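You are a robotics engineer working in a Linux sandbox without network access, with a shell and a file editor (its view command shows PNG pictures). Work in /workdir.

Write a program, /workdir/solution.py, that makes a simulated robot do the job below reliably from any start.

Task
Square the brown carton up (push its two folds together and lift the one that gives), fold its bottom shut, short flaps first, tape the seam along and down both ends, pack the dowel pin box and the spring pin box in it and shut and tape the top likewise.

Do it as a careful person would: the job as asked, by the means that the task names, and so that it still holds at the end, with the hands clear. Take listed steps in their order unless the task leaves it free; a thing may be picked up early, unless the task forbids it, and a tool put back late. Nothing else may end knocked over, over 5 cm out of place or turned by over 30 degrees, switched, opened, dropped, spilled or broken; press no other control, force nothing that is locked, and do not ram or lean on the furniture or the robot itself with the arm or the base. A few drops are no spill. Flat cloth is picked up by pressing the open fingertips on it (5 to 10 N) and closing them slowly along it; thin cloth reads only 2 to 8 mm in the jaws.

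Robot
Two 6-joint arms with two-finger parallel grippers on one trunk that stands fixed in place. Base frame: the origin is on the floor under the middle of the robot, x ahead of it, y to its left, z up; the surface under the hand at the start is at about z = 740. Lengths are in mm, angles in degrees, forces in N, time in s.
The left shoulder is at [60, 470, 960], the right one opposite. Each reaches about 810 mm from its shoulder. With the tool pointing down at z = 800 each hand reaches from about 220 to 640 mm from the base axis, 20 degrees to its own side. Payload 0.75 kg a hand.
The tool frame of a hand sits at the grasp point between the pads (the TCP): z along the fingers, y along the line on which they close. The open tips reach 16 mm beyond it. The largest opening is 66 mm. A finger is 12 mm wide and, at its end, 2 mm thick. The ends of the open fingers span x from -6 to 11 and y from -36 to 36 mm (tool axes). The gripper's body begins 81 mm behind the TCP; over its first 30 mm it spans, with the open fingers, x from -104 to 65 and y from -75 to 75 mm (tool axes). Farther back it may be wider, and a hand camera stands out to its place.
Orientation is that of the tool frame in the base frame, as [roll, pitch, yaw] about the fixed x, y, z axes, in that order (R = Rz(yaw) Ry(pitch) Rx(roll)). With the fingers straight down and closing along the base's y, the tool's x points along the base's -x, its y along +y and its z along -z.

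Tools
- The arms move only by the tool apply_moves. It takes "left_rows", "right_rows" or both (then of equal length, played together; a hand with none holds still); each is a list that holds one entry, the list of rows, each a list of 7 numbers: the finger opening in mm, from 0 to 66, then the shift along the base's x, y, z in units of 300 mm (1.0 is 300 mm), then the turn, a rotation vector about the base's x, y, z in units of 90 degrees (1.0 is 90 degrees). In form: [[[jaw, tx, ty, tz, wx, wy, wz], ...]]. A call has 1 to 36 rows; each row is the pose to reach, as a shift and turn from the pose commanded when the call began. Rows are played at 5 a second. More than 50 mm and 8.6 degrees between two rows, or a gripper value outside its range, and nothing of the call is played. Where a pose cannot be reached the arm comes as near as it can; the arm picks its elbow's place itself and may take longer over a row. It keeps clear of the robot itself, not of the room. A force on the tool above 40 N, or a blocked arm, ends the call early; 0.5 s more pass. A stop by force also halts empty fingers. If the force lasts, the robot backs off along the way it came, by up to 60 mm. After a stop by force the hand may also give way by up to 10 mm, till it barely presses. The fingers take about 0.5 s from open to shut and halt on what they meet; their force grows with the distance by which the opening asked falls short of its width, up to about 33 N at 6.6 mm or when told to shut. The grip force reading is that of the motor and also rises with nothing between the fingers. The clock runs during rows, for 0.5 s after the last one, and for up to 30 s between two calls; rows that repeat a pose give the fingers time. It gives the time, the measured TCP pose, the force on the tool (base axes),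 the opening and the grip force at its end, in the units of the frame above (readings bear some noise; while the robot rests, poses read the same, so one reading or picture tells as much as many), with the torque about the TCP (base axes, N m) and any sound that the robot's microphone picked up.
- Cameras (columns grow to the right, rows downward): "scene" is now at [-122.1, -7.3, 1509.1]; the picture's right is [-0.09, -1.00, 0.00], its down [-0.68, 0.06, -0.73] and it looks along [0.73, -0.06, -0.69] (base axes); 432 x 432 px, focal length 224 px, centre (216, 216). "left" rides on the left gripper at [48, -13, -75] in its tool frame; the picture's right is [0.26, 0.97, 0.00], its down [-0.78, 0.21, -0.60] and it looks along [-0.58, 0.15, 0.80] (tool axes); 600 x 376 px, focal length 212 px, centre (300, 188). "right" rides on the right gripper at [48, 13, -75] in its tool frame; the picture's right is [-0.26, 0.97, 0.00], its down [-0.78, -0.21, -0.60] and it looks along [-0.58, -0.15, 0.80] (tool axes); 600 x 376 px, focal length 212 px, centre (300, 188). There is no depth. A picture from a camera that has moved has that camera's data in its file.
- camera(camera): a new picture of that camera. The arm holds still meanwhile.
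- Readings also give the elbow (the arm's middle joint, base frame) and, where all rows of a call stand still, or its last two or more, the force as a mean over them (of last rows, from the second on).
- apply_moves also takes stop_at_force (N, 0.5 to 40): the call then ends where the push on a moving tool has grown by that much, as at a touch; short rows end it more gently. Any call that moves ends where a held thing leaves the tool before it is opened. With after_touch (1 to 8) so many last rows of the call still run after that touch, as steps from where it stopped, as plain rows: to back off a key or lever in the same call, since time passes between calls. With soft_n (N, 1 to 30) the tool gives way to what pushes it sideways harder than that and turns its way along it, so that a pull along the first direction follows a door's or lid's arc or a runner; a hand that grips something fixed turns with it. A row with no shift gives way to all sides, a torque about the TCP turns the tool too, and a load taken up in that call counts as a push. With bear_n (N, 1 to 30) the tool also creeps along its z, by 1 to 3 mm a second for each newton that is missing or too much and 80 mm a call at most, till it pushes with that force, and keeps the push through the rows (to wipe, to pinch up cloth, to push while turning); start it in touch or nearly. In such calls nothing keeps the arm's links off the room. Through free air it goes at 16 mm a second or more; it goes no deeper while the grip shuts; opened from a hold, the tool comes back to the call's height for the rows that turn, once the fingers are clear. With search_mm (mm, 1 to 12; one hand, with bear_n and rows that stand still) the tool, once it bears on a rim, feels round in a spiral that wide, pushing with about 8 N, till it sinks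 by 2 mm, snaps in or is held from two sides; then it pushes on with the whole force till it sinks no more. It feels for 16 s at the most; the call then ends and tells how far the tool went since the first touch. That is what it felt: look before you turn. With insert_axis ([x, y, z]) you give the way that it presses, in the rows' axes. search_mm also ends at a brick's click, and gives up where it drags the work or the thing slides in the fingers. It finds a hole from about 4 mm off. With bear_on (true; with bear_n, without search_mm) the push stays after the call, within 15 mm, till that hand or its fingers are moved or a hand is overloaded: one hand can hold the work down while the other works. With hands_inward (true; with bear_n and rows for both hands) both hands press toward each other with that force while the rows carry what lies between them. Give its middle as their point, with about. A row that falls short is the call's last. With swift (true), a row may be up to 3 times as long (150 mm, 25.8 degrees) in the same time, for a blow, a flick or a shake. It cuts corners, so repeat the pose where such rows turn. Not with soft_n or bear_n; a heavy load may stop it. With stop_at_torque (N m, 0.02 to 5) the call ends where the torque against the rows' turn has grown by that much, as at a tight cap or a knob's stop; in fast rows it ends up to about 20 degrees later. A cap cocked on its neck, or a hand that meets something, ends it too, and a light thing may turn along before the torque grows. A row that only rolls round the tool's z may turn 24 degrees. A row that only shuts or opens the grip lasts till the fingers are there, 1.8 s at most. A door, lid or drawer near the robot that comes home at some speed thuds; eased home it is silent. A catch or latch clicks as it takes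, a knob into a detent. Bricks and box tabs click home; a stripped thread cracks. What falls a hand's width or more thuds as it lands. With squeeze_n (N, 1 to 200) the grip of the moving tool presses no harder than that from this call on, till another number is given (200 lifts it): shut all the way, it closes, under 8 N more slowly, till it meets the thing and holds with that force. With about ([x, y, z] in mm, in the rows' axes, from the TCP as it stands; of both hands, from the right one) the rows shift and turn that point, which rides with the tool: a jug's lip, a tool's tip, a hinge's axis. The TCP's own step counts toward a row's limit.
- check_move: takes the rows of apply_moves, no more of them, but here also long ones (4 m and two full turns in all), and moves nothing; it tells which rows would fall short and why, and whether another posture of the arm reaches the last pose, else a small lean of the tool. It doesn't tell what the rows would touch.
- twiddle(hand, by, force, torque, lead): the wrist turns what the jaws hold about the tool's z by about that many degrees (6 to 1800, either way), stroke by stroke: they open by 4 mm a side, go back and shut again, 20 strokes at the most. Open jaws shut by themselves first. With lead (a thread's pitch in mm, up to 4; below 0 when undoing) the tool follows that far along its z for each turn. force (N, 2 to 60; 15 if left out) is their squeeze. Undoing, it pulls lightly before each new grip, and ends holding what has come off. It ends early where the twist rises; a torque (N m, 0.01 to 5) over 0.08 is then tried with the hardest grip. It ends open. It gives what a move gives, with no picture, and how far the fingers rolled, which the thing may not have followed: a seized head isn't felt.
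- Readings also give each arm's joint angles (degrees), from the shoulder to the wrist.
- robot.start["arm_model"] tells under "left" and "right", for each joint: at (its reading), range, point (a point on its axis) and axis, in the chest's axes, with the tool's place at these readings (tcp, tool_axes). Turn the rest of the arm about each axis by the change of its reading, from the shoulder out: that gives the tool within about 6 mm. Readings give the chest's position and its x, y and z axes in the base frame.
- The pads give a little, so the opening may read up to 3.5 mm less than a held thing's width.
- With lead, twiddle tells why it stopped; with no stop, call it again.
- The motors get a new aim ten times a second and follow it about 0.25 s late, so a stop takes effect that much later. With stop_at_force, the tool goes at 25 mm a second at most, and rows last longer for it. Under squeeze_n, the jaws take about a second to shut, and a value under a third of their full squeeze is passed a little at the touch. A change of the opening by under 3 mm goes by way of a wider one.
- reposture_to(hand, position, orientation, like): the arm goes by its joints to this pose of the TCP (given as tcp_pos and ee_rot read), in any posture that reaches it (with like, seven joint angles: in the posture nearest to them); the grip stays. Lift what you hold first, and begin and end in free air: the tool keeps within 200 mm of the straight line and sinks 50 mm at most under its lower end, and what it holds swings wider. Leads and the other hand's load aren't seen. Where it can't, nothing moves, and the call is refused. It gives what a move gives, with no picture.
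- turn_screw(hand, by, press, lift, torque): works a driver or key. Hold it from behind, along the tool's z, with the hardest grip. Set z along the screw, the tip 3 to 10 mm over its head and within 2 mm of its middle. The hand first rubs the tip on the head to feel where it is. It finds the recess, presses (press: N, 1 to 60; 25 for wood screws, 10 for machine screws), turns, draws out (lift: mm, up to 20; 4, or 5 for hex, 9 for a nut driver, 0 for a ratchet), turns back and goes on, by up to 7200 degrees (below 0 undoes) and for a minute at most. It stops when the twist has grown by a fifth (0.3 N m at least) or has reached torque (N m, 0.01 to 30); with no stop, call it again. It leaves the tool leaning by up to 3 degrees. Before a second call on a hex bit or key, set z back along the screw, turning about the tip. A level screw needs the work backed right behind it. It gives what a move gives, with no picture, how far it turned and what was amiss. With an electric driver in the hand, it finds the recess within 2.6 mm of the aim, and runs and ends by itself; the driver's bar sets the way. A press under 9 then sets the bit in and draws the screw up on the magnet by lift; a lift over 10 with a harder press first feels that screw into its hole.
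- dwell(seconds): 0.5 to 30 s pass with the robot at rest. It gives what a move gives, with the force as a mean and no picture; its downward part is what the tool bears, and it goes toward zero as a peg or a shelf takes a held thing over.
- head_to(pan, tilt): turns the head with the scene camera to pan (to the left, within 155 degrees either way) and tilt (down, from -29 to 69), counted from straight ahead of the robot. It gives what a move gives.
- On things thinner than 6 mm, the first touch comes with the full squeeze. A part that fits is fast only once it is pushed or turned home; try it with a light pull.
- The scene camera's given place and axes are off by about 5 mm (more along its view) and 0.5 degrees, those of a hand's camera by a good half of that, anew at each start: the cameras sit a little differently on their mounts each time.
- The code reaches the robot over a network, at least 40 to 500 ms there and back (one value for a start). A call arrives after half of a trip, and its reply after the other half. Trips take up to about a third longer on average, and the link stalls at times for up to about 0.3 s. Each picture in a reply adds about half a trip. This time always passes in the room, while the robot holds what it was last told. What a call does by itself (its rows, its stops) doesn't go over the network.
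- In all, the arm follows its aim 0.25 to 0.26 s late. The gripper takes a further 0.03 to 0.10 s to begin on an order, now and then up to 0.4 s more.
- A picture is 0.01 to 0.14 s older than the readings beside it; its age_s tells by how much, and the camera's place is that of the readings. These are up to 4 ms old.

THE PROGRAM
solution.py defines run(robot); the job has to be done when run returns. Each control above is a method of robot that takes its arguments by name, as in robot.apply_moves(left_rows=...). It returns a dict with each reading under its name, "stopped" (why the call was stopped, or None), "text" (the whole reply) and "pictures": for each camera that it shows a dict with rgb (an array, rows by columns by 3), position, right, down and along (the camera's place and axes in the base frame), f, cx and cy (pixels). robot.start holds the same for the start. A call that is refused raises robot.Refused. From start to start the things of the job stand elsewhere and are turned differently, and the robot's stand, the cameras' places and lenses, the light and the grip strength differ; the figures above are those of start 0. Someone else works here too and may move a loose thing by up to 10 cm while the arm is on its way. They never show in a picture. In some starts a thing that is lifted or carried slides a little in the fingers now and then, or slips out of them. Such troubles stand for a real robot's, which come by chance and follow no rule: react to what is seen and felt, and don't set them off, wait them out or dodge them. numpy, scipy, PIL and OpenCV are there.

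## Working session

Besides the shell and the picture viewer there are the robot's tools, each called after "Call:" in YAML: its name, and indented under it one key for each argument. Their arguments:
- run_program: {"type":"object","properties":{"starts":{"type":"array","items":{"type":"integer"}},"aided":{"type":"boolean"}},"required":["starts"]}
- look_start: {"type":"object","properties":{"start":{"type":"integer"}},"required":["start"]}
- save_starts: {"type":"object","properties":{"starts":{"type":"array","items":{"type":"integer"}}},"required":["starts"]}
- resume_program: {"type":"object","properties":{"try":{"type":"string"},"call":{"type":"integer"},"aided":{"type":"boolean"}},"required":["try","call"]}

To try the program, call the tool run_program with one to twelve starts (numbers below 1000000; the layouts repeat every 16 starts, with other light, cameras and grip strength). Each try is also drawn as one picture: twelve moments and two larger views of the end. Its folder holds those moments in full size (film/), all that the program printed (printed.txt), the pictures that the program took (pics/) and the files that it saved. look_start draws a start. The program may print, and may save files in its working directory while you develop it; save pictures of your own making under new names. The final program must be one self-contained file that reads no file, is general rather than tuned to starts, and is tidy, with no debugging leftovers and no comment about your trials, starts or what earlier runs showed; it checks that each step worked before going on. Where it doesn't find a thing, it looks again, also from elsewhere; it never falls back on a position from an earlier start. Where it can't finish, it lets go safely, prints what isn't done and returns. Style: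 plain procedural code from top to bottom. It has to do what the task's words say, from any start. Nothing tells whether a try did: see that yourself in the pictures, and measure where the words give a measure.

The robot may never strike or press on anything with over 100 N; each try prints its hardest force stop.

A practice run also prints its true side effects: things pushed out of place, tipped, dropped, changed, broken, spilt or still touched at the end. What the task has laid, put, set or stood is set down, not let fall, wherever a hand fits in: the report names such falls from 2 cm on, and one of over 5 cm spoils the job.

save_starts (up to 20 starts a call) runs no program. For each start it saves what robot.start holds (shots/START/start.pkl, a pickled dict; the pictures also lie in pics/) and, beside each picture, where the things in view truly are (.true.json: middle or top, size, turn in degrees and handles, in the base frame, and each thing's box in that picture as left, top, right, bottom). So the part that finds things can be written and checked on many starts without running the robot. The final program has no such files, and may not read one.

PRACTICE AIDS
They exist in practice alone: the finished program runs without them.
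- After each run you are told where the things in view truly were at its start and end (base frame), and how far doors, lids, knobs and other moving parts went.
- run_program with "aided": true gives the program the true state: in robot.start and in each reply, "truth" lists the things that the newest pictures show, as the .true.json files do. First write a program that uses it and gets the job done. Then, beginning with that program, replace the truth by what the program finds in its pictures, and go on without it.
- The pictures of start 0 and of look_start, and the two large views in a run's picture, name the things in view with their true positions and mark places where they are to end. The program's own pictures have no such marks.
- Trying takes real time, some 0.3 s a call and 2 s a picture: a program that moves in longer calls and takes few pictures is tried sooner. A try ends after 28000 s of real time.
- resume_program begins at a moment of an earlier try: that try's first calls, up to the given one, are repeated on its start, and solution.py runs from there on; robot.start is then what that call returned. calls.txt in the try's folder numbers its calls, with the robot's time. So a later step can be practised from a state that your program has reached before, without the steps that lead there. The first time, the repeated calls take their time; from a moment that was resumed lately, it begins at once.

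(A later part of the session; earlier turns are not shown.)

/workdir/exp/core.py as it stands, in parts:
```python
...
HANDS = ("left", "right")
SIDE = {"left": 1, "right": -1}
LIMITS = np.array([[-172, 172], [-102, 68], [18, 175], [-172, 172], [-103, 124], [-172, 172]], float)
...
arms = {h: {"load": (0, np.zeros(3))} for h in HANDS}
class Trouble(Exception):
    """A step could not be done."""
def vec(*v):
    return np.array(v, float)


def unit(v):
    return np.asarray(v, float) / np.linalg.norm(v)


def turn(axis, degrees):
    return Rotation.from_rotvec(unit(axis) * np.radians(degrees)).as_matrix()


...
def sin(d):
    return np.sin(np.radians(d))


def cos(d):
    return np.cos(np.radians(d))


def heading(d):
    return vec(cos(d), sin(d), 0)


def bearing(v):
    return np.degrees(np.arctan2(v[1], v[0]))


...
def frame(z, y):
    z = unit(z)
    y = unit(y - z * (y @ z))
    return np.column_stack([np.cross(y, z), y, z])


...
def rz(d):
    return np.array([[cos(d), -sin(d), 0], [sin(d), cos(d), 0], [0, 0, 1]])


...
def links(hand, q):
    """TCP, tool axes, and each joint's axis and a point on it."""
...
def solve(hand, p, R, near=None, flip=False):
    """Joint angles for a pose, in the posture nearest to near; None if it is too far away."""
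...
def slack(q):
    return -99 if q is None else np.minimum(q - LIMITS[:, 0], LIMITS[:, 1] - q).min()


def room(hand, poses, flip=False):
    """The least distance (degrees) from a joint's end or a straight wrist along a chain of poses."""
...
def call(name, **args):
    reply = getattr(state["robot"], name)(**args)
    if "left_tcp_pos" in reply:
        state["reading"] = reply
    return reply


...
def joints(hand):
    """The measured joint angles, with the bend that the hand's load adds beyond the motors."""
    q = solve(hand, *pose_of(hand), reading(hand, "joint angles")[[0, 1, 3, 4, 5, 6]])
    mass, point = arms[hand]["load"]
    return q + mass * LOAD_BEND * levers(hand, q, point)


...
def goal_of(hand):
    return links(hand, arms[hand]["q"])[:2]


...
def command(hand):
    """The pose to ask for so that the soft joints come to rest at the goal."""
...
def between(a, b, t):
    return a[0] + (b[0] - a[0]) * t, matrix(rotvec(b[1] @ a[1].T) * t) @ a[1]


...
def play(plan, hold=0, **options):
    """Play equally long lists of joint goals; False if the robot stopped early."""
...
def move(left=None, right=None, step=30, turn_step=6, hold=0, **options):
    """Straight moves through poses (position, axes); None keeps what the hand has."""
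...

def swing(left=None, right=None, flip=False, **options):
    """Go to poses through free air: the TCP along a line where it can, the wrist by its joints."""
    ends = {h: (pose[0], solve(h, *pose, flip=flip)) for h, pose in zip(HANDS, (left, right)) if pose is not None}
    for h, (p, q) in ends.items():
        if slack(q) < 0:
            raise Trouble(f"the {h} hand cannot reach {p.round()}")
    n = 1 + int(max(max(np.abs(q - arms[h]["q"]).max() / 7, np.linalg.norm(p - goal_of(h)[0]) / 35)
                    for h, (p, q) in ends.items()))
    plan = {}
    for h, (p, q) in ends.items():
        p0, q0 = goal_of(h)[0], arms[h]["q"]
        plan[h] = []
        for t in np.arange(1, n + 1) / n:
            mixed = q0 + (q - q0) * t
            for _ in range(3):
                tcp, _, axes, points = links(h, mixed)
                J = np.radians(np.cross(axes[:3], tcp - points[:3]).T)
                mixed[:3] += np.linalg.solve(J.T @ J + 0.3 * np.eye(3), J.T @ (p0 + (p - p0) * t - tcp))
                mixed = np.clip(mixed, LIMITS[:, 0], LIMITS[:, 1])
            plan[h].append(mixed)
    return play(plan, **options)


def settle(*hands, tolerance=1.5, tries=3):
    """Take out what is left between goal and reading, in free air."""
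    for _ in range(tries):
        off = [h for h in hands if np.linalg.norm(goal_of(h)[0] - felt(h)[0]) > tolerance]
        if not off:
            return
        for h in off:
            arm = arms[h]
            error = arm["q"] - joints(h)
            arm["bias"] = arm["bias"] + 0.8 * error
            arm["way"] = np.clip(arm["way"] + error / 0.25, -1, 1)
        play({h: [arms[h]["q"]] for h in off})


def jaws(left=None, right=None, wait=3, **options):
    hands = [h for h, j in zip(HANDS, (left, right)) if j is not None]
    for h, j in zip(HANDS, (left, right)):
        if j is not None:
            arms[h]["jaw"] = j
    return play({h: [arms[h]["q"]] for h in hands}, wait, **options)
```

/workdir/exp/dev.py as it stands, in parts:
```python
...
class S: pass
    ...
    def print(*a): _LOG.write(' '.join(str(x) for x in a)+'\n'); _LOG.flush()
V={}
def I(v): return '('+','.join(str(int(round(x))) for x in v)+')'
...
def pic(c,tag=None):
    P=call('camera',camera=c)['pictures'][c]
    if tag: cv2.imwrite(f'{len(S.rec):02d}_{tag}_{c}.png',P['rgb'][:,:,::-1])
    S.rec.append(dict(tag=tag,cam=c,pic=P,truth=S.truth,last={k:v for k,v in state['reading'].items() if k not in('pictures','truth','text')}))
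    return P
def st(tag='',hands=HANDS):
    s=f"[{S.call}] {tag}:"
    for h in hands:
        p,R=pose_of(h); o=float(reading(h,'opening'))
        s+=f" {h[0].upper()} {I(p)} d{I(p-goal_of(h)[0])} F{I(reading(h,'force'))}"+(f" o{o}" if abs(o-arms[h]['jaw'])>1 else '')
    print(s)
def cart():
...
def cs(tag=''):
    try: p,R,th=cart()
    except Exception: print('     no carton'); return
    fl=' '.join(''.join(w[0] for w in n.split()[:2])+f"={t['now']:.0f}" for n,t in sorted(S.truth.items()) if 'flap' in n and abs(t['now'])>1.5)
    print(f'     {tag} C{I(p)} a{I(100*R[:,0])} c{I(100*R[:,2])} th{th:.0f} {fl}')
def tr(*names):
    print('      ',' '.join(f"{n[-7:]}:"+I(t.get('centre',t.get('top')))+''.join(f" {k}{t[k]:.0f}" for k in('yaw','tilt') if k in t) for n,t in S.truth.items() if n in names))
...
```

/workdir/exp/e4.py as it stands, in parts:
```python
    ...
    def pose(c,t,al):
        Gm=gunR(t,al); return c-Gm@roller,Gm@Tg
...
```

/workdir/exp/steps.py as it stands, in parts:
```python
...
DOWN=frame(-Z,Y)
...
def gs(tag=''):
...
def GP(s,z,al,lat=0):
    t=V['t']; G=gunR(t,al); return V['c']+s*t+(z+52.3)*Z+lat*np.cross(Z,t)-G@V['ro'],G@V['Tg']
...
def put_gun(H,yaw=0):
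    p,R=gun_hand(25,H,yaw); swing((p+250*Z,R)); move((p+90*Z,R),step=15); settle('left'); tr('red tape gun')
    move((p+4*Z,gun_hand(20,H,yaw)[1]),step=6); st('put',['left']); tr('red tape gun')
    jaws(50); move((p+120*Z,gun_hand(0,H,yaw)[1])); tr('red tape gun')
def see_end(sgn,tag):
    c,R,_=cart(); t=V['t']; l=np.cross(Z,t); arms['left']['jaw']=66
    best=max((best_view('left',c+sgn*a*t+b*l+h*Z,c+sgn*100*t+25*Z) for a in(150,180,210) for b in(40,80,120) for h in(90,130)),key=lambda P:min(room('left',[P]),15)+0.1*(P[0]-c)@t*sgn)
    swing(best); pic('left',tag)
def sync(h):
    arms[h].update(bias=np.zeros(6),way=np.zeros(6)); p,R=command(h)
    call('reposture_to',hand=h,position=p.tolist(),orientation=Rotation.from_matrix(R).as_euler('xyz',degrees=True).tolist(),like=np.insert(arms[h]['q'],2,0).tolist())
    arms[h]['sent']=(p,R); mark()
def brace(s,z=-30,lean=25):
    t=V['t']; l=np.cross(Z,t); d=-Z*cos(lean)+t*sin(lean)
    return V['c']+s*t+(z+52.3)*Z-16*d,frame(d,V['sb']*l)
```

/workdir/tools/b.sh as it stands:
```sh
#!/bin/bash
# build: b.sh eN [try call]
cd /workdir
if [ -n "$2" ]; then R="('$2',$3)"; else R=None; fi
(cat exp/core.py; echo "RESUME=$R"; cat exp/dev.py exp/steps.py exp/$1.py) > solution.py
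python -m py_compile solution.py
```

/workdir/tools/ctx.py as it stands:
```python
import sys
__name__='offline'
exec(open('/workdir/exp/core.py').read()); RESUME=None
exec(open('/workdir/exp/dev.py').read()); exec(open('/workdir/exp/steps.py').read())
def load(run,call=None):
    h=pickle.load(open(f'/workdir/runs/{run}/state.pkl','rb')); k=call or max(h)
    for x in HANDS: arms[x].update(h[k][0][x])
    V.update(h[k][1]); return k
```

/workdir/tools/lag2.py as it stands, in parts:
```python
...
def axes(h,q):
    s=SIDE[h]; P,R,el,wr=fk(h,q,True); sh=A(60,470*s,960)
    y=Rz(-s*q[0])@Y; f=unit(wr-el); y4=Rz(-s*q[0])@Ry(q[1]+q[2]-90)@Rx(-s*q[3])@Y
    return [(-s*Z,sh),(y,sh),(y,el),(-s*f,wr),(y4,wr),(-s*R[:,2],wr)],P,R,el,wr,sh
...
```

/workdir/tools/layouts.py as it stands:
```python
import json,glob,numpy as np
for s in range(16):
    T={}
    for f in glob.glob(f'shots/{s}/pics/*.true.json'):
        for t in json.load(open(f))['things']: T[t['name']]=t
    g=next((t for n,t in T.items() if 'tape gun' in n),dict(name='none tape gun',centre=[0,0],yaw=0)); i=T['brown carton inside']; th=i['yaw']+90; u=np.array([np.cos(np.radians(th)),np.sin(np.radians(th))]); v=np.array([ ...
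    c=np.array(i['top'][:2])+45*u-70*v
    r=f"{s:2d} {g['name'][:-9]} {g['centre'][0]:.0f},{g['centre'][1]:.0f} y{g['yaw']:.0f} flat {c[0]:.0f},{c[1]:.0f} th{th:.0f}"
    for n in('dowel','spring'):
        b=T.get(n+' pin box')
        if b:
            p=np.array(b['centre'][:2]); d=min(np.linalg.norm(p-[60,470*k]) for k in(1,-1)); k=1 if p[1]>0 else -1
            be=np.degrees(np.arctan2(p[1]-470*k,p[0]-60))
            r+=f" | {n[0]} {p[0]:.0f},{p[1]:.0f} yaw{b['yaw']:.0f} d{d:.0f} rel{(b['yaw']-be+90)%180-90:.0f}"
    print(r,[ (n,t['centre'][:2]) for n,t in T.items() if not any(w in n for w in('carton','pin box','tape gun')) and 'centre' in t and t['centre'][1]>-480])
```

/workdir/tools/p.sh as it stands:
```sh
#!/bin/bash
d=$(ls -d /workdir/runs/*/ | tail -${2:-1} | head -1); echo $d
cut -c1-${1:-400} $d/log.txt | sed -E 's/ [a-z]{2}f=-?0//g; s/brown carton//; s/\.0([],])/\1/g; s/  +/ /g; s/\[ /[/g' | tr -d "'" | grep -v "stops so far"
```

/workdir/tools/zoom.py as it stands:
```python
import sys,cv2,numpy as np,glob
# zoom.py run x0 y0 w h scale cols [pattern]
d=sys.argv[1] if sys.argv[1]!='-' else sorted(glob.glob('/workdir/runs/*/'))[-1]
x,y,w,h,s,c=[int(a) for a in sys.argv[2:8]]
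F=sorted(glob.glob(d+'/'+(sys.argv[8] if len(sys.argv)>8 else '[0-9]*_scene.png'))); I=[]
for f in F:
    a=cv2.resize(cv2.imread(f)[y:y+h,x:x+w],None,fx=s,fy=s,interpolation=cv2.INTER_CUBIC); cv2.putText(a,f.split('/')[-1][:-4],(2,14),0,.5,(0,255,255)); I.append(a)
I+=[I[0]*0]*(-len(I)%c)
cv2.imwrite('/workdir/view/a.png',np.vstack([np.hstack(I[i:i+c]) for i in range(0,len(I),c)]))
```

View /workdir/view/a.png

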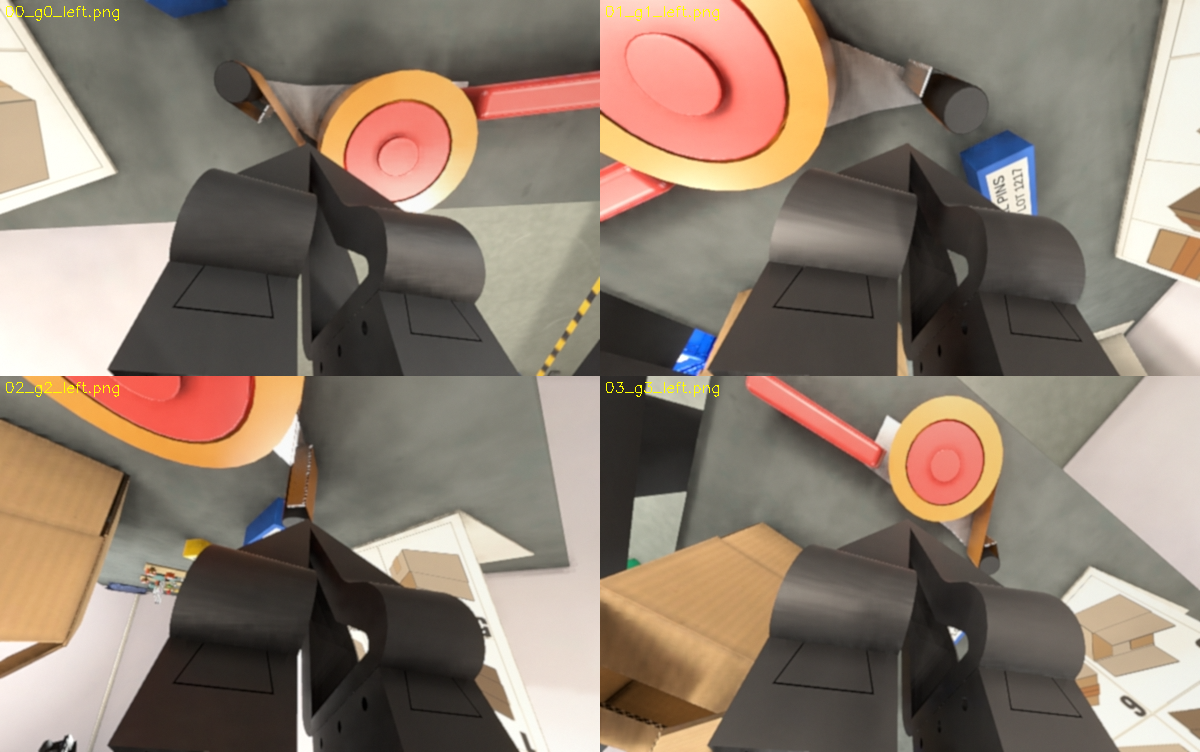

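```bash
cd /workdir; cat > exp/e23.py <<'E'
def main():
    c,R,_=cart(); V['c']=c; V['t']=unit(R[:,0]*[1,1,0])
    print([round(room('left',[GP(*x)])) for x in((126,0,3),(100,-55,3),(100,-55,-5))])
    for x in ((90,-8,44,-4),(110,-8,40,-4),(128,-8,36,-4),(124,0,3,-4),(114,-3,3,-4),(108,-3,3,-4),(104,-3,3,-4),(104,-15,3,-4),(100,-15,3,-4),(100,-28,3,-4),(96,-28,3,-4),(96,-42,3,-4),(96,-55,3,-4),(106,-55,10,-4),(110,-55,55,-4),(108,-55,65,-4),(106,-55,78,-4)):
        move(GP(*x),step=5,turn_step=3); gs(str(x))
    cs()
    move([GP(135,-50,75),GP(160,20,65),GP(100,110,60,200)]); move(None,brace(-140,80)); pic('scene','done')
    put_gun(V['H']); see_end(1,'far')
E
tools/b.sh e23 runs/049_start0 184
```

```text
(no output)
```

Call:
resume_program:
  try: "runs/049_start0"
  call: 184
  aided: true

```text
start 0: the program ran to its end; ended at 373 s after 28 calls; force stops 0; side effects: none; picture: runs/052_start0/film.png
truly, at the start (base frame, mm): dowel pin box middle [597.0, 88.0, 757.0], turned 96.0 degrees; brown carton inside top [357.0, -32.0, 813.0], turned -101.0 degrees; spring pin box middle [580.0, -133.0, 757.0], turned 153.0 degrees; brown carton back wall middle [374.0, -177.0, 751.0], turned to 178.0 degrees (shut 90.0, open 0.0); brown carton back top flap middle [459.0, -194.0, 751.0], turned to 0.0 degrees (shut 90.0, open 0.0); brown carton back bottom flap middle [289.0, -161.0, 751.0], turned to 0.0 degrees (shut 90.0, open 0.0); red tape gun middle [415.0, 239.0, 769.0], turned 2.0 degrees; brown carton left bottom flap middle [326.0, 5.0, 748.0], turned to 0.0 degrees (shut 90.0, open 0.0); brown carton left wall middle [407.0, -10.0, 748.0], turned to 2.0 degrees (shut 90.0, open 0.0); brown carton front bottom flap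 middle [316.0, -24.0, 742.0], turned to 0.0 degrees (shut 90.0, open 0.0); brown carton front top flap middle [486.0, -56.0, 742.0], turned to 0.0 degrees (shut 90.0, open 0.0); brown carton left top flap middle [487.0, -26.0, 748.0], turned to 0.0 degrees (shut 90.0, open 0.0)
truly, at the end (base frame, mm): brown carton middle [297.0, 17.0, 861.0], turned -135.0 degrees; dowel pin box middle [597.0, 88.0, 757.0], turned 96.0 degrees; brown carton inside top [347.0, -34.0, 906.0], turned -135.0 degrees; spring pin box middle [586.0, -135.0, 757.0], turned 154.0 degrees; brown carton left bottom flap middle [395.0, 13.0, 908.0], turned to 89.8 degrees (shut 90.0, open 0.0); brown carton left wall middle [420.0, 39.0, 861.0], turned to 90.6 degrees (shut 90.0, open 0.0); brown carton right bottom flap middle [301.0, -80.0, 908.0], turned to 89.8 degrees (shut 90.0, open 0.0); brown carton front bottom flap middle [322.0, -9.0, 912.0], turned to 90.1 degrees (shut 90.0, open 0.0); brown carton right wall middle [276.0, -106.0, 861.0], turned to 90.6 degrees (shut 90.0, open 0.0); brown carton back bottom flap middle [374.0, -58.0, 913.0], turned to 87.9 degrees (shut 90.0, open 0.0); brown carton left top flap middle [420.0, 38.0, 779.0], turned to 0.0 degrees (shut 90.0, open 0.0); brown carton back wall middle [400.0, -84.0, 861.0], turned to 89.4 degrees (shut 90.0, open 0.0); red tape gun middle [421.0, 226.0, 769.0], turned -1.0 degrees; brown carton front top flap middle [297.0, 16.0, 775.0], turned to 0.2 degrees (shut 90.0, open 0.0); brown carton right top flap middle [276.0, -105.0, 779.0], turned to 0.2 degrees (shut 90.0, open 0.0); brown carton back top flap middle [399.0, -83.0, 775.0], turned to 1.1 degrees (shut 90.0, open 0.0)
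truly, parts that move: brown carton back wall turns from 90 (shut) to 0 (open) degrees: 178 at the start, 89.4 to 178 on the way, 89.4 at the end; brown carton back top flap turns from 90 (shut) to 0 (open) degrees: 0 at the start, 0 to 1.1 on the way, 1.1 at the end; brown carton back bottom flap turns from 90 (shut) to 0 (open) degrees: 0 at the start, 0 to 88.1 on the way, 87.9 at the end; brown carton left bottom flap turns from 90 (shut) to 0 (open) degrees: 0 at the start, 0 to 89.9 on the way, 89.8 at the end; brown carton left wall turns from 90 (shut) to 0 (open) degrees: 2 at the start, 2 to 90.7 on the way, 90.6 at the end; brown carton front bottom flap turns from 90 (shut) to 0 (open) degrees: 0 at the start, 0 to 90.3 on the way, 90.1 at the end; brown carton front top flap turns from 90 (shut) to 0 (open) degrees: 0 at the start, 0 to 0.2 on the way, 0.2 at the end; brown carton left top flap turns from 90 (shut) to 0 (open) degrees: 0 at the start, 0 to 0 on the way, 0 at the end
```

```bash
cd /workdir; tools/p.sh;  python tools/zoom.py - 200 20 220 220 2 1 '*far_left.png'
```

```text
/workdir/runs/052_start0/
[16, 12, 6]
 note [heard: rip]
[185] (90, -8, 44, -4) o22.5 felt(83,-8,5) roller s72 l1 z14 al37 gz(-3,1) inhand(137,5,130)
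 note [heard: rip]
[186] (110, -8, 40, -4) o22.5 felt(102,-7,3) roller s91 l3 z14 al33 gz(-3,1) inhand(139,4,129)
[187] (128, -8, 36, -4) o21.9 felt(127,-3,-8) roller s129 l4 z-10 al37 gz(-1,-2) inhand(135,22,130)
[188] (124, 0, 3, -4) o21.9 felt(120,-3,0) roller s119 l6 z1 al3 gz(-1,-2) inhand(137,18,130)
[189] (114, -3, 3, -4) o21.9 felt(116,-4,-2) roller s115 l6 z-3 al3 gz(-2,-2) inhand(138,20,129)
 note [heard: rip]
[190] (108, -3, 3, -4) o21.9 felt(115,-5,-1) roller s115 l6 z-3 al4 gz(-2,-2) inhand(138,22,127)
[191] (104, -3, 3, -4) o21.9 felt(115,-6,0) roller s115 l8 z-1 al3 gz(-1,-2) inhand(140,21,125)
[192] (104, -15, 3, -4) o21.9 felt(116,-7,-12) roller s116 l8 z-17 al4 gz(-1,-2) inhand(141,23,124)
[193] (100, -15, 3, -4) o21.9 felt(115,-7,-14) roller s115 l6 z-16 al4 gz(-2,-3) inhand(140,21,126)
 note [heard: rip]
[194] (100, -28, 3, -4) o21.9 felt(115,-7,-23) roller s115 l6 z-27 al4 gz(-2,-3) inhand(139,23,125)
[195] (96, -28, 3, -4) o21.9 felt(115,-8,-25) roller s115 l7 z-31 al5 gz(-1,-3) inhand(141,25,124)
 note [heard: rip]
[196] (96, -42, 3, -4) o21.9 felt(114,-9,-38) roller s115 l10 z-47 al5 gz(0,-4) inhand(142,28,121)
[197] (96, -55, 3, -4) o22.0 felt(112,-9,-61) roller s114 l13 z-74 al7 gz(2,-4) inhand(144,31,118)
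[198] (106, -55, 10, -4) o21.9 felt(110,-5,-65) roller s115 l16 z-75 al13 gz(3,-3) inhand(143,30,118)
[199] (110, -55, 55, -4) o22.0 felt(110,-7,-55) roller s125 l20 z-62 al58 gz(4,3) inhand(147,36,115)
[200] (108, -55, 65, -4) o22.0 felt(116,-9,-50) roller s134 l14 z-55 al69 gz(2,2) inhand(145,37,116)
[201] (106, -55, 78, -4) o22.0 felt(120,-13,-39) roller s139 l9 z-40 al83 gz(0,1) inhand(144,37,117)
 C(348,-34,861) a(71,71,0) c(0,0,-100) th91 bb=88 fb=90 lb=90 rb=90
 note [heard: snap]
 ape gun:(426,231,847) yaw-2 tilt21
[207] put: L (376,216,769) d(3,-4,3) F(-8,7,2) o22.0
 ape gun:(424,229,774) yaw-1 tilt4
 ape gun:(421,226,769) yaw-1 tilt0
```

View /workdir/view/a.png

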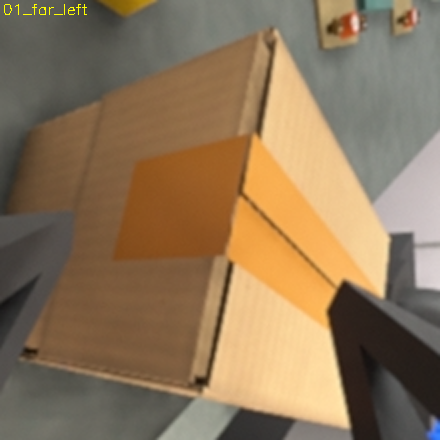

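```bash
cd /workdir
cat > exp/job.py <<'E'

# ---------------------------------------------------------------- carton handling

TABLE = 740
HALF_LONG, HALF_WIDE, HALF_HIGH, FLAP = 101.75, 71.75, 50.5, 71
HEIGHTS = {-1: TABLE + HALF_HIGH + FLAP, 0: TABLE + 73.5, 1: TABLE + 52.5}


def stance(x, y, course, up):
    """The carton's pose on the table: open top down (-1), lying with the top ahead (0) or top up (1)."""
    a = heading(course)
    c = up * Z if up else np.cross(a, Z)
    return vec(x, y, HEIGHTS[up]), np.column_stack([a, np.cross(c, a), c])


def fingertips(point, along, closing):
    R = frame(along, closing)
    return point - 16 * R[:, 2], R


def raised(pose, height):
    return pose[0] + height * Z, pose[1]


def park(*hands):
    """Lift the hands and take them out of the way and out of the picture."""
    hands = hands or HANDS
    ups = {}
    for h in hands:
        p, R = goal_of(h)
        inward = unit((vec(60, 470 * SIDE[h], 0) - p) * [1, 1, 0])
        ups[h] = next((p + rise * Z + k * inward, R) for rise in (max(1010 - p[2], 0), 0.5 * max(1010 - p[2], 0), 0)
                      for k in (0, 30, 60, 90)
                      if slack(solve(h, p + rise * Z + k * inward, R, arms[h]["q"])) > 2)
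    move(**ups)
    swing(**{h: (vec(330, 330 * SIDE[h], 1080), DOWN) for h in hands})
    for h in hands:
        sync(h)


def clamp(hand, pose, line, tilt, spot, squeeze):
    """Open fingertips on an end wall; line and spot are given in the carton's axes."""
    p, R = pose
    out, closing = SIDE[hand] * R[:, 0], R @ line
    up = np.cross(R[:, 0], closing)
    up *= np.sign(up[2])
    lean = tilt * up[2]
    along = -out * cos(lean) - up * sin(lean)
    closing = closing * np.sign(np.cross(along, closing)[2])
    return fingertips(p + R @ spot + out * (103.5 - squeeze), along, closing)


def carry(start, end, lift, line, tilt, spot, squeeze):
    """Take the carton between both hands from one pose to another."""
    path = [start, raised(start, lift)]
    path += [raised(between(start, end, t), lift * (1 + 0.7 * sin(180 * t))) for t in np.linspace(0.1, 1, 10)]
    path += [end]

    def both(poses, depth):
        return {h: [clamp(h, pose, line, tilt, spot, depth) for pose in poses] for h in HANDS}

    print('   room', [round(room(h, r)) for h, r in both(path, squeeze).items()])
    jaws(66, 66, wait=0)
    swing(**{h: raised(r[0], 130) for h, r in both([start], -25).items()})
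    move(**both([start], -25))
    settle(*HANDS)
    move(**both([start], squeeze), step=6); st('squeeze')
    move(**both(path[1:], squeeze), step=12, turn_step=4); st('carried'); cs()
    move(**both([end], -25), step=8)


def slew(start, end):
    carry(start, end, 6, Y, 62, start[1].T @ (25 * Z), 3)


def tip_over(start, end):
    middle = between(start, end, 0.5)[1]
    carry(start, end, 36, middle.T @ unit(np.cross(middle[:, 0], Z)), 30, 12 * Z * (end[1][2, 2] > 0.5), 8)


def long_flap_pose(hand, pose, radius, fold, lean):
    """Shut fingertips on a long flap that is folded inward by so many degrees."""
    a = pose[1][:, 0]
    out = SIDE[hand] * np.cross(Z, a)
    along = -Z - out * np.tan(np.radians(lean)) - 0.7 * SIDE[hand] * a
    tip = pose[0] + out * (HALF_WIDE - radius * sin(fold)) + Z * (HALF_HIGH + radius * cos(fold))
    return fingertips(tip, along, np.cross(along, -out))
E
cat >> exp/steps.py <<'E'
def true_pose():
    p,R,th=cart(); R=R if R[0,0]+R[1,0]>0 else R@rz(180)
    return p,R
def true_stance():
    p,R=true_pose(); return stance(p[0],p[1],bearing(R[:,0]),int(round(R[2,2])))
E
sed -i 's#exp/steps.py exp/\$1.py#exp/steps.py exp/job.py exp/$1.py#' tools/b.sh; sed -i "s#exec(open('/workdir/exp/steps.py').read())#exec(open('/workdir/exp/steps.py').read()); exec(open('/workdir/exp/job.py').read())#" tools/ctx.py
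cat > /tmp/a.py <<'E'
exec(open('/workdir/tools/ctx.py').read())
def chk(start,end,lift,line,tilt,spot,sq):
    path=[start,raised(start,lift)]+[raised(between(start,end,t),lift*(1+.7*sin(180*t))) for t in np.linspace(.1,1,10)]+[end]
    for h in HANDS:
        P=[clamp(h,x,line,tilt,spot,sq) for x in path]; a=raised(clamp(h,start,line,tilt,spot,-25),130)
        print(h,round(room(h,[a]+P+[clamp(h,end,line,tilt,spot,-25)])),I(solve(h,*a)),I(solve(h,*P[0])),I(solve(h,*P[7])),I(solve(h,*P[-1])),P[0][1][:,0])
s=stance(348,-34,45,-1); e=stance(350,-10,90,-1); chk(s,e,6,Y,62,s[1].T@(25*Z),3)
for s,e in ((e,stance(360,0,90,0)),(stance(360,0,90,0),stance(325,0,90,1))):
    m=between(s,e,.5)[1]; chk(s,e,36,m.T@unit(np.cross(m[:,0],Z)),30,12*Z*(e[1][2,2]>.5),8)
for h in HANDS:
    P=[long_flap_pose(h,e,r,f,l) for r,f,l in((90,20,5),(58,25,5),(55,0,5),(55,-45,5),(52,-95,0))]; print(round(room(h,P)),I(P[-1][0]),P[0][1][:,0],I(solve(h,*P[0])))
E
python /tmp/a.py
```

```text
Traceback (most recent call last):
  File "/tmp/a.py", line 7, in <module>
    s=stance(348,-34,45,-1); e=stance(350,-10,90,-1); chk(s,e,6,Y,62,s[1].T@(25*Z),3)
                                                      ~~~^^^^^^^^^^^^^^^^^^^^^^^^^^^^
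  File "/tmp/a.py", line 6, in chk
    print(h,round(room(h,[a]+P+[clamp(h,end,line,tilt,spot,-25)])),I(solve(h,*a)),I(solve(h,*P[0])),I(solve(h,*P[7])),I(solve(h,*P[-1])),P[0][1][:,0])
                                                                   ~^^^^^^^^^^^^^
  File "<string>", line 8, in I
TypeError: 'NoneType' object is not iterable
```

```bash
cd /workdir; python - <<'E'
s=open('exp/job.py').read()
a=s.index('def park'); b=s.index('def clamp')
s=s[:a]+'''def hover(hand, pose, rise):
    """A pose above the given one, leaning toward the shoulder as far as the arm's reach asks."""
    across = np.cross(Z, vec(60, 470 * SIDE[hand], 0) - pose[0])
    options = [(pose[0] + rise * Z, turn(across, lean) @ pose[1]) for lean in range(0, 60, 4)]
    return max(options, key=lambda option: min(slack(solve(hand, *option)), 8))


def park(*hands):
    """Lift the hands and take them out of the way and out of the picture."""
    hands = hands or HANDS
    move(**{h: hover(h, goal_of(h), max(1010 - goal_of(h)[0][2], 0)) for h in hands})
    swing(**{h: (vec(330, 330 * SIDE[h], 1080), DOWN) for h in hands})
    for h in hands:
        sync(h)


'''+s[b:]
s=s.replace("swing(**{h: raised(r[0], 130) for h","swing(**{h: hover(h, r[0], 1000 - r[0][0][2]) for h")
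open('exp/job.py','w').write(s)
E
sed -i 's/a=raised(clamp(h,start,line,tilt,spot,-25),130)/a=clamp(h,start,line,tilt,spot,-25); a=hover(h,a,1000-a[0][2])/' /tmp/a.py; python /tmp/a.py
```

```text
left 16 (37,46,34,29,99,-94) (40,48,49,28,86,-98) (40,26,87,30,59,-82) (44,17,104,30,43,-65) [ 0.6  0.6 -0.5]
right 23 (65,-9,116,-13,47,27) (64,5,121,-18,28,33) (49,6,117,20,32,-38) (42,15,107,31,43,-68) [-0.6 -0.6 -0.5]
left -47 (24,15,112,83,75,-78) (28,36,110,92,71,-98) (34,17,123,100,43,-144) (35,38,129,137,65,142) [-0.7  0.4 -0.7]
right -47 (21,14,114,81,77,-79) (25,35,113,90,72,-100) (33,17,124,99,44,-144) (35,38,129,137,65,142) [-0.7 -0.4 -0.7]
left -52 (21,18,108,81,77,-77) (25,45,105,91,72,-102) (35,20,126,105,44,-151) (40,39,134,144,69,137) [-0.7  0.4 -0.7]
right -52 (21,18,108,81,77,-77) (25,45,105,91,72,-102) (35,20,126,105,44,-151) (40,39,134,144,69,137) [-0.7 -0.4 -0.7]
13 (201,9,852) [1.  0.  0.1] (59,15,101,25,34,-137)
25 (449,-9,852) [-1.  -0.   0.1] (47,27,82,34,52,29)
```

```bash
cd /workdir; python - <<'E'
s=open('exp/job.py').read()
a=s.index('def clamp'); b=s.index('def carry')
s=s[:a]+'''def clamp(hand, pose, line, tilt, spot, squeeze):
    """Open fingertips on an end wall, closing along a line and at a spot given in the carton's axes."""
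    p, R = pose
    out, closing = SIDE[hand] * R[:, 0], R @ line
    up = np.cross(out, closing)
    up *= np.sign(up[2])
    along = -out * cos(tilt) - up * sin(tilt)
    side = np.sign(np.cross(along, closing)[2]) * (1 if tilt > 45 else -1)
    return fingertips(p + R @ spot + out * (103.5 - squeeze), along, side * closing)


'''+s[b:]
s=s.replace("Z)), 30, 12","Z)), 34, 12")
open('exp/job.py','w').write(s)
E
sed -i 's/Z)),30,12/Z)),34,12/' /tmp/a.py; python /tmp/a.py
cat > exp/e24.py <<'E'
def splay(pose):
    jaws(0,0,wait=0)
    def both(W): return {h:[long_flap_pose(h,pose,*w) for w in W] for h in HANDS}
    swing(**both([(135,12,5)]) and {h:r[0] for h,r in both([(135,12,5)]).items()})
    move(**both([(62,25,5)])); settle(*HANDS); st('in'); cs()
    move(**both([(56,5,5),(55,-20,5),(54,-45,3),(53,-70,0),(52,-95,0)]),step=6,hold=5); st('out'); cs()
    move(**both([(55,-45,0),(120,-10,5)]),step=15); cs()
def main():
    arms['left']['load']=(0,np.zeros(3))
    park(); pic('scene'); cs()
    slew(true_stance(),stance(350,-10,90,-1)); park(); pic('scene'); cs()
    tip_over(true_stance(),stance(360,0,90,0)); park(); pic('scene','lying'); cs()
    tip_over(true_stance(),stance(325,0,90,1)); park(); pic('scene','up'); cs()
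    splay(true_stance()); park(); pic('scene','splayed'); cs()
E
tools/b.sh e24 runs/052_start0 212; tail -1 runs/052_start0/calls.txt
```

```text
left 16 (37,46,34,29,99,-94) (40,48,49,28,86,-98) (40,26,87,30,59,-82) (44,17,104,30,43,-65) [ 0.6  0.6 -0.5]
right 23 (65,-9,116,-13,47,27) (64,5,121,-18,28,33) (49,6,117,20,32,-38) (42,15,107,31,43,-68) [-0.6 -0.6 -0.5]
left 18 (25,18,101,69,80,113) (29,36,101,76,71,96) (36,16,122,93,39,43) (42,31,133,154,52,-43) [ 0.6 -0.6  0.6]
right 18 (22,17,103,68,81,111) (26,35,104,75,72,94) (35,15,123,93,39,43) (42,31,133,154,52,-43) [0.6 0.6 0.6]
left 11 (22,21,97,68,82,114) (26,45,96,75,72,92) (36,18,125,100,39,35) (47,32,137,161,56,-46) [ 0.6 -0.6  0.6]
right 11 (22,21,97,68,82,114) (26,45,96,75,72,92) (36,18,125,100,39,35) (47,32,137,161,56,-46) [0.6 0.6 0.6]
13 (201,9,852) [1.  0.  0.1] (59,15,101,25,34,-137)
25 (449,-9,852) [-1.  -0.   0.1] (47,27,82,34,52,29)
212 373.3 s camera
```

Call:
resume_program:
  try: "runs/052_start0"
  call: 212
  aided: true

```text
start 0: the program ran to its end; ended at 499 s after 59 calls; force stops 1, the hardest at 40 N; side effects: none; picture: runs/053_start0/film.png
truly, at the start (base frame, mm): dowel pin box middle [597.0, 88.0, 757.0], turned 96.0 degrees; brown carton inside top [357.0, -32.0, 813.0], turned -101.0 degrees; spring pin box middle [580.0, -133.0, 757.0], turned 153.0 degrees; brown carton back wall middle [374.0, -177.0, 751.0], turned to 178.0 degrees (shut 90.0, open 0.0); brown carton back top flap middle [459.0, -194.0, 751.0], turned to 0.0 degrees (shut 90.0, open 0.0); brown carton back bottom flap middle [289.0, -161.0, 751.0], turned to 0.0 degrees (shut 90.0, open 0.0); red tape gun middle [415.0, 239.0, 769.0], turned 2.0 degrees; brown carton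 left bottom flap middle [326.0, 5.0, 748.0], turned to 0.0 degrees (shut 90.0, open 0.0); brown carton left wall middle [407.0, -10.0, 748.0], turned to 2.0 degrees (shut 90.0, open 0.0); brown carton front bottom flap middle [316.0, -24.0, 742.0], turned to 0.0 degrees (shut 90.0, open 0.0); brown carton front top flap middle [486.0, -56.0, 742.0], turned to 0.0 degrees (shut 90.0, open 0.0); brown carton left top flap middle [487.0, -26.0, 748.0], turned to 0.0 degrees (shut 90.0, open 0.0)
truly, at the end (base frame, mm): brown carton middle [446.0, -62.0, 798.0], turned -105.0 degrees; dowel pin box middle [597.0, 88.0, 757.0], turned 96.0 degrees; brown carton inside top [379.0, -44.0, 751.0], turned -105.0 degrees; spring pin box middle [586.0, -135.0, 757.0], turned 154.0 degrees; brown carton right top flap middle [347.0, -140.0, 877.0], turned to -0.7 degrees (shut 90.0, open 0.0); brown carton right wall middle [350.0, -140.0, 795.0], turned to 90.6 degrees (shut 90.0, open 0.0); brown carton left top flap middle [401.0, 56.0, 877.0], turned to 1.3 degrees (shut 90.0, open 0.0); red tape gun middle [427.0, 219.0, 769.0], turned -9.0 degrees; brown carton front top flap middle [452.0, -64.0, 883.0], turned to -14.4 degrees (shut 90.0, open 0.0); brown carton back top flap middle [279.0, -15.0, 865.0], turned to -50.4 degrees (shut 90.0, open 0.0); brown carton left wall middle [404.0, 56.0, 795.0], turned to 90.6 degrees (shut 90.0, open 0.0); brown carton right bottom flap middle [362.0, -107.0, 748.0], turned to 89.7 degrees (shut 90.0, open 0.0); bronze bush middle [502.0, -536.0, 757.0], turned 90.0 degrees; brown carton back wall middle [308.0, -23.0, 792.0], turned to 89.4 degrees (shut 90.0, open 0.0); brown carton front bottom flap middle [414.0, -53.0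, 746.0], turned to 90.0 degrees (shut 90.0, open 0.0); feed roller middle [502.0, -592.0, 759.0], turned 90.0 degrees
truly, parts that move: brown carton back wall turns from 90 (shut) to 0 (open) degrees: 178 at the start, 89.3 to 178 on the way, 89.4 at the end; brown carton back top flap turns from 90 (shut) to 0 (open) degrees: 0 at the start, -97.9 to 0.7 on the way, -50.4 at the end; brown carton back bottom flap turns from 90 (shut) to 0 (open) degrees: 0 at the start, 0 to 88.1 on the way, 87.8 at the end; brown carton left bottom flap turns from 90 (shut) to 0 (open) degrees: 0 at the start, 0 to 89.9 on the way, 89.7 at the end; brown carton left wall turns from 90 (shut) to 0 (open) degrees: 2 at the start, 2 to 90.7 on the way, 90.6 at the end; brown carton front bottom flap turns from 90 (shut) to 0 (open) degrees: 0 at the start, 0 to 90.3 on the way, 90 at the end; brown carton front top flap turns from 90 (shut) to 0 (open) degrees: 0 at the start, -33.4 to 1.3 on the way, -14.4 at the end; brown carton left top flap turns from 90 (shut) to 0 (open) degrees: 0 at the start, 0 to 3.9 on the way, 1.3 at the end
```

```bash
cd /workdir; tools/p.sh;  python tools/zoom.py - 150 130 160 160 3 3
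```

```text
/workdir/runs/053_start0/
 C(348,-34,861) a(71,71,0) c(0,0,-100) th91 bb=88 fb=90 lb=90 rb=90
 room [20, 23]
[224] squeeze: L (434,51,900) d(9,9,-1) F(22,-9,-1) R (269,-114,899) d(-3,-4,-1) F(-10,-14,-2)
[225] carried: L (354,107,899) d(4,9,-1) F(3,5,6) R (354,-125,902) d(4,-7,2) F(1,-6,6)
 C(350,-10,861) a(-2,100,0) c(0,0,-100) th91 bb=88 fb=90 lb=90 rb=90
 C(350,-9,861) a(-2,100,0) c(0,0,-100) th91 bb=88 fb=90 lb=90 rb=90
 room [18, 18]
[238] squeeze: L (363,112,870) d(9,13,2) F(-14,30,9) R (369,-133,865) d(10,-14,-3) F(-9,-26,10)
[239] carried: L (368,118,823) d(15,10,3) F(-8,25,18) o64.7 R (370,-128,816) d(16,-19,-4) F(-5,-27,12)
 C(369,4,816) a(2,100,-3) c(100,-2,0) th91 bb=88 fb=90 lb=90 rb=90
 C(355,7,814) a(4,100,0) c(100,-4,0) th91 bb=88 fb=90 lb=90 rb=90
 room [11, 11]
 [252] STOP stopped in row 3 (left hand): the force on the tool passed its limit at 40 N (the readings
[252] squeeze: L (385,142,831) d(0,0,0) F(6,-4,2) o64.3 R (370,-130,818) d(0,0,0) F(6,4,-1)
[254] carried: L (331,121,821) d(13,12,10) F(-8,26,16) R (336,-125,819) d(17,-16,8) F(-4,-30,14)
 C(363,4,801) a(2,100,-6) c(-4,6,100) th91 bb=88 fb=90 lb=90 rb=90
 C(349,7,795) a(5,100,0) c(-4,0,100) th91 lb=90 rb=90
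[264] in: L (302,19,912) d(-1,0,-1) F(-7,9,0) R (395,-4,912) d(0,0,0) F(2,3,4)
 C(353,7,795) a(5,100,0) c(4,0,100) th91 bb=88 fb=90 lb=90 rb=90
[265] out: L (230,22,854) d(4,-1,3) F(4,0,7) R (466,2,876) d(-6,10,24) F(-2,4,22)
 C(383,11,795) a(7,100,0) c(4,0,100) th91 bb=88 bt=-98 fb=90 ft=-33 lb=90 rb=90
 C(391,-40,829) a(22,91,-35) c(0,36,93) th91 bb=88 bt=-51 fb=90 ft=-14 lb=90 rb=90
 C(377,-42,795) a(26,96,0) c(-4,1,100) th91 bt=-50 fb=90 ft=-14 rb=90
```

View /workdir/view/a.png

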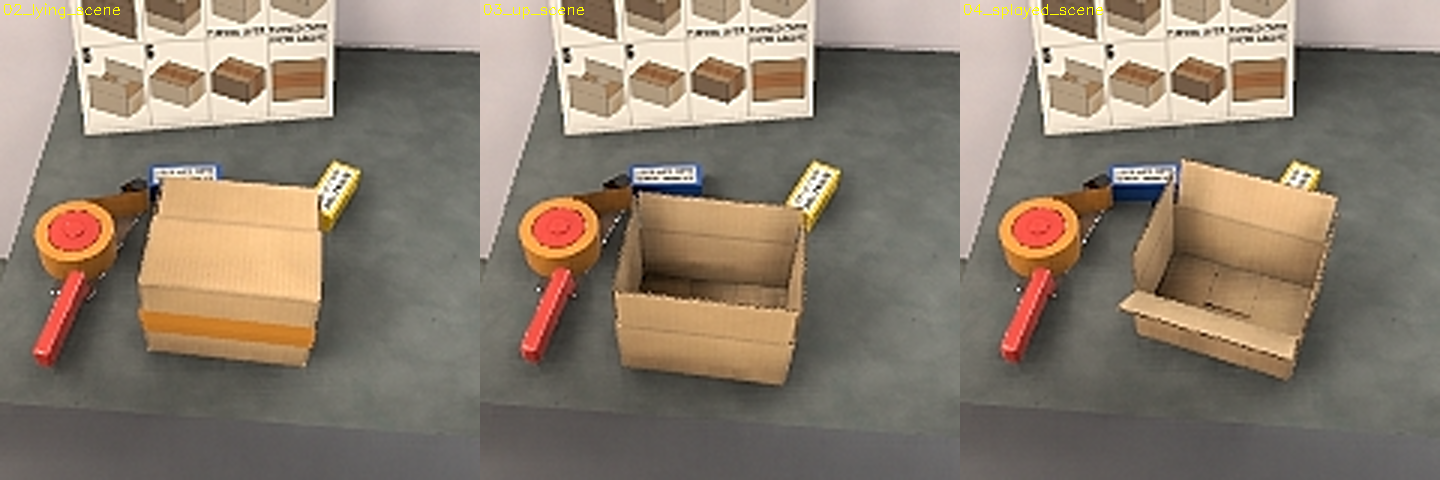

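```bash
cd /workdir; python - <<'E'
s=open('exp/core.py').read()
s=s.replace('''def settle(''','''def repose(hand, pose, flip=False):
    """Go to a pose high in the air by the joints; this also sets the robot's command anew."""
    q = solve(hand, *pose, flip=flip)
    if slack(q) < 0:
        raise Trouble(f"the {hand} hand cannot reach {pose[0].round()}")
    arms[hand].update(way=np.clip((q - arms[hand]["q"]) / 0.15, -1, 1), q=q, bias=np.zeros(6))
    p, R = arms[hand]["sent"] = command(hand)
    call("reposture_to", hand=hand, position=p.tolist(), like=np.insert(q, 2, 0).tolist(),
         orientation=Rotation.from_matrix(R).as_euler("xyz", degrees=True).tolist())


def settle(''')
open('exp/core.py','w').write(s)
s=open('exp/job.py').read()
s=s.replace("side = np.sign(np.cross(along, closing)[2]) * (1 if tilt > 45 else -1)","side = np.sign(np.cross(along, closing)[2])")
s=s.replace("def carry(start, end, lift, line, tilt, spot, squeeze):","def carry(start, end, lift, line, tilt, spot, squeeze, flip=False):")
s=s.replace("room(h, r))","room(h, r, flip))")
s=s.replace("    swing(**{h: hover(h, r[0], 1000 - r[0][0][2]) for h, r in both([start], -25).items()})\n","    swing(**{h: hover(h, r[0], 1000 - r[0][0][2]) for h, r in both([start], -25).items()}, flip=flip)\n")
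s=s.replace("min(slack(solve(hand, *option)), 8))","min(slack(solve(hand, *option, arms[hand][\"q\"])), 8))")
a=s.index('def tip_over'); b=s.index('def long_flap_pose')
s=s[:a]+'''def tip_over(start, end):
    """A quarter turn about the long axis, gripped high so that the hands stay above the things around."""
    lying, standing = sorted((start[1], end[1]), key=lambda R: abs(R[2, 2]))
    up_lying, up_standing = lying.T @ Z, standing.T @ Z
    upright = up_standing[2] > 0
    top = up_lying * cos(55 if upright else 45) + up_standing * sin(55 if upright else 45)
    carry(start, end, 36, np.cross(X, top), 38, 25 * up_lying + 12 * upright * up_standing, 1, flip=True)


'''+s[b:]
open('exp/job.py','w').write(s)
E
cat > /tmp/a.py <<'E'
exec(open('/workdir/tools/ctx.py').read())
def carry(start,end,lift,line,tilt,spot,sq,flip=False):
    path=[start,raised(start,lift)]+[raised(between(start,end,t),lift*(1+.7*sin(180*t))) for t in np.linspace(.1,1,10)]+[end]
    for h in HANDS:
        arms[h]['q']=solve(h,vec(330,330*SIDE[h],1080),DOWN)
        P=[clamp(h,x,line,tilt,spot,sq) for x in path]; a=clamp(h,start,line,tilt,spot,-25); a=hover(h,a,1000-a[0][2])
        low=lambda p:min((p[0]+p[1]@vec(x,y,z))[2] for x,y,z in((20,78,-72),(20,-78,-72),(65,0,-69),(65,0,-94)))
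        print(h,round(room(h,[a]+P+[clamp(h,end,line,tilt,spot,-25)],flip)),*[I(solve(h,*x,flip=flip)) for x in(a,P[0],P[7],P[-1])],round(low(P[0])),round(low(P[-1])))
for y in(0,-120):
    tip_over(stance(360,y,90,0),stance(350,y,90,-1));tip_over(stance(350,y,90,-1),stance(360,y,90,0)); tip_over(stance(360,y,90,0),stance(325,y,90,1))
E
python /tmp/a.py
```

```text
left 16 (40,-6,133,-66,-21,3) (44,23,135,-23,-44,-43) (30,18,109,-112,-52,81) (26,38,94,-112,-75,101) 811 834
right 16 (40,-6,133,-66,-21,3) (44,23,135,-23,-44,-43) (30,18,109,-112,-52,81) (26,38,94,-112,-75,101) 811 834
left 18 (23,23,92,-116,-85,117) (26,38,94,-112,-75,101) (34,12,118,-101,-38,58) (44,23,135,-23,-44,-43) 834 811
right 18 (23,23,92,-116,-85,117) (26,38,94,-112,-75,101) (34,12,118,-101,-38,58) (44,23,135,-23,-44,-43) 834 811
left 13 (22,26,90,-113,-90,123) (25,45,90,-110,-80,106) (36,14,124,-97,-40,60) (50,26,140,-19,-46,-36) 797 791
right 13 (22,26,90,-113,-90,123) (25,45,90,-110,-80,106) (36,14,124,-97,-40,60) (50,26,140,-19,-46,-36) 797 791
left 4 (55,8,114,-42,-9,-13) (57,32,114,-7,-30,-47) (43,29,90,-116,-45,96) (38,48,74,-108,-70,115) 811 834
right 18 (14,-17,143,-89,-41,12) (21,19,148,-46,-55,-42) (13,11,120,-117,-63,70) (11,33,105,-120,-82,92) 811 834
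left 11 (35,34,74,-113,-77,129) (38,48,74,-108,-70,115) (48,24,99,-109,-29,76) (57,32,114,-7,-30,-47) 834 811
right 8 (7,18,101,-123,-95,107) (11,33,105,-120,-82,92) (15,5,129,-107,-50,48) (21,19,148,-46,-55,-42) 834 811
left 13 (35,37,72,-109,-82,135) (37,55,70,-105,-75,120) (50,25,104,-102,-32,77) (63,33,118,-5,-32,-39) 797 791
right 3 (7,21,99,-121,-100,114) (10,41,101,-120,-87,97) (16,6,135,-106,-52,51) (25,23,155,-41,-58,-40) 797 791
```

```bash
cd /workdir; python - <<'E'
s=open('exp/core.py').read()
a=s.index('def swing('); b=s.index('def settle(')
s=s[:a]+'''def posture(hand, pose, flip=False):
    q = solve(hand, *pose, flip=flip)
    if slack(q) < 0:
        raise Trouble(f"the {hand} hand cannot reach {pose[0].round()}")
    return q


def sweep(ends):
    """Go to joint angles through free air: the TCP along a line where it can, the wrist by its joints."""
    lines = {h: (goal_of(h)[0], links(h, q)[0]) for h, q in ends.items()}
    n = 1 + int(max(max(np.abs(q - arms[h]["q"]).max() / 7, np.linalg.norm(lines[h][1] - lines[h][0]) / 35)
                    for h, q in ends.items()))
    plan = {h: [] for h in ends}
    for h, (p0, p1) in lines.items():
        for t in np.arange(1, n + 1) / n:
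            mixed = arms[h]["q"] + (ends[h] - arms[h]["q"]) * t
            for _ in range(3):
                tcp, _, axes, points = links(h, mixed)
                J = np.radians(np.cross(axes[:3], tcp - points[:3]).T)
                mixed[:3] += np.linalg.solve(J.T @ J + 0.3 * np.eye(3), J.T @ (p0 + (p1 - p0) * t - tcp))
                mixed = np.clip(mixed, LIMITS[:, 0], LIMITS[:, 1])
            plan[h].append(mixed)
    return play(plan)


def swing(left=None, right=None, flip=False):
    return sweep({h: posture(h, pose, flip) for h, pose in zip(HANDS, (left, right)) if pose is not None})


def repose(hand, q):
    """Let the robot go to joint angles by its own way; this also sets its command anew."""
    arms[hand].update(way=np.clip((q - arms[hand]["q"]) / 0.15, -1, 1), q=q, bias=np.zeros(6))
    p, R = arms[hand]["sent"] = command(hand)
    call("reposture_to", hand=hand, position=p.tolist(), like=np.insert(q, 2, 0).tolist(),
         orientation=Rotation.from_matrix(R).as_euler("xyz", degrees=True).tolist())


'''+s[b:]
open('exp/core.py','w').write(s)
s=open('exp/job.py').read()
a=s.index('def hover'); b=s.index('def clamp')
s=s[:a]+'''def hover(hand, pose, flip, height=1010):
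    """A pose above the given one, leaning toward the shoulder as far as the arm's reach asks."""
    across = np.cross(Z, vec(60, 470 * SIDE[hand], 0) - pose[0])
    above = vec(*pose[0][:2], max(height, pose[0][2]))
    options = [(above, turn(across, lean) @ pose[1]) for lean in range(0, 60, 4)]
    return max(options, key=lambda option: min(slack(solve(hand, *option, flip=flip)), 8))


def parked(q):
    return np.r_[PARK, q[3:]]


def park(*hands):
    """Lift the hands and take them out of the way and out of the picture."""
    hands = hands or HANDS
    move(**{h: hover(h, goal_of(h), arms[h]["q"][4] < 0) for h in hands})
    sweep({h: parked(arms[h]["q"]) for h in hands})


def come_over(poses, flip=False, height=1010):
    """From where they are parked, bring the hands over these poses."""
    ends = {h: posture(h, hover(h, pose, flip, height), flip) for h, pose in poses.items()}
    for h, q in ends.items():
        repose(h, parked(q))
    sweep(ends)


'''+s[b:]
s=s.replace("TABLE = 740\n","PARK = vec(20, 0, 88)\nTABLE = 740\n")
s=s.replace("    swing(**{h: hover(h, r[0], 1000 - r[0][0][2]) for h, r in both([start], -25).items()}, flip=flip)\n","    come_over({h: r[0] for h, r in both([start], -25).items()}, flip)\n")
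s=s.replace("    move(**both([end], -25), step=8)\n","    move(**both([end], -25), step=8)\n    park()\n")
open('exp/job.py','w').write(s)
E
cat > exp/e24.py <<'E'
def splay(pose):
    jaws(0,0,wait=0)
    def both(W): return {h:[long_flap_pose(h,pose,*w) for w in W] for h in HANDS}
    come_over({h:r[0] for h,r in both([(62,25,5)]).items()})
    move(**both([(62,25,5)])); settle(*HANDS); st('in'); cs(); pic('scene','in')
    for w in [(56,5,5),(54,-10,5),(52,-20,5),(50,-32,5),(50,-45,3),(50,-58,3),(50,-70,0),(50,-85,0)]:
        move(**both([w]),step=6); st(str(w)); cs()
    pic('scene','out')
def main():
    arms['left']['load']=(0,np.zeros(3))
    park(); pic('scene'); cs()
    tip_over(true_stance(),stance(360,-20,90,0)); pic('scene','lying'); cs()
    tip_over(true_stance(),stance(325,-20,90,1)); pic('scene','up'); cs(); tr('red tape gun')
    splay(true_stance())
E
tools/b.sh e24 runs/053_start0 226
```

```text
(no output)
```

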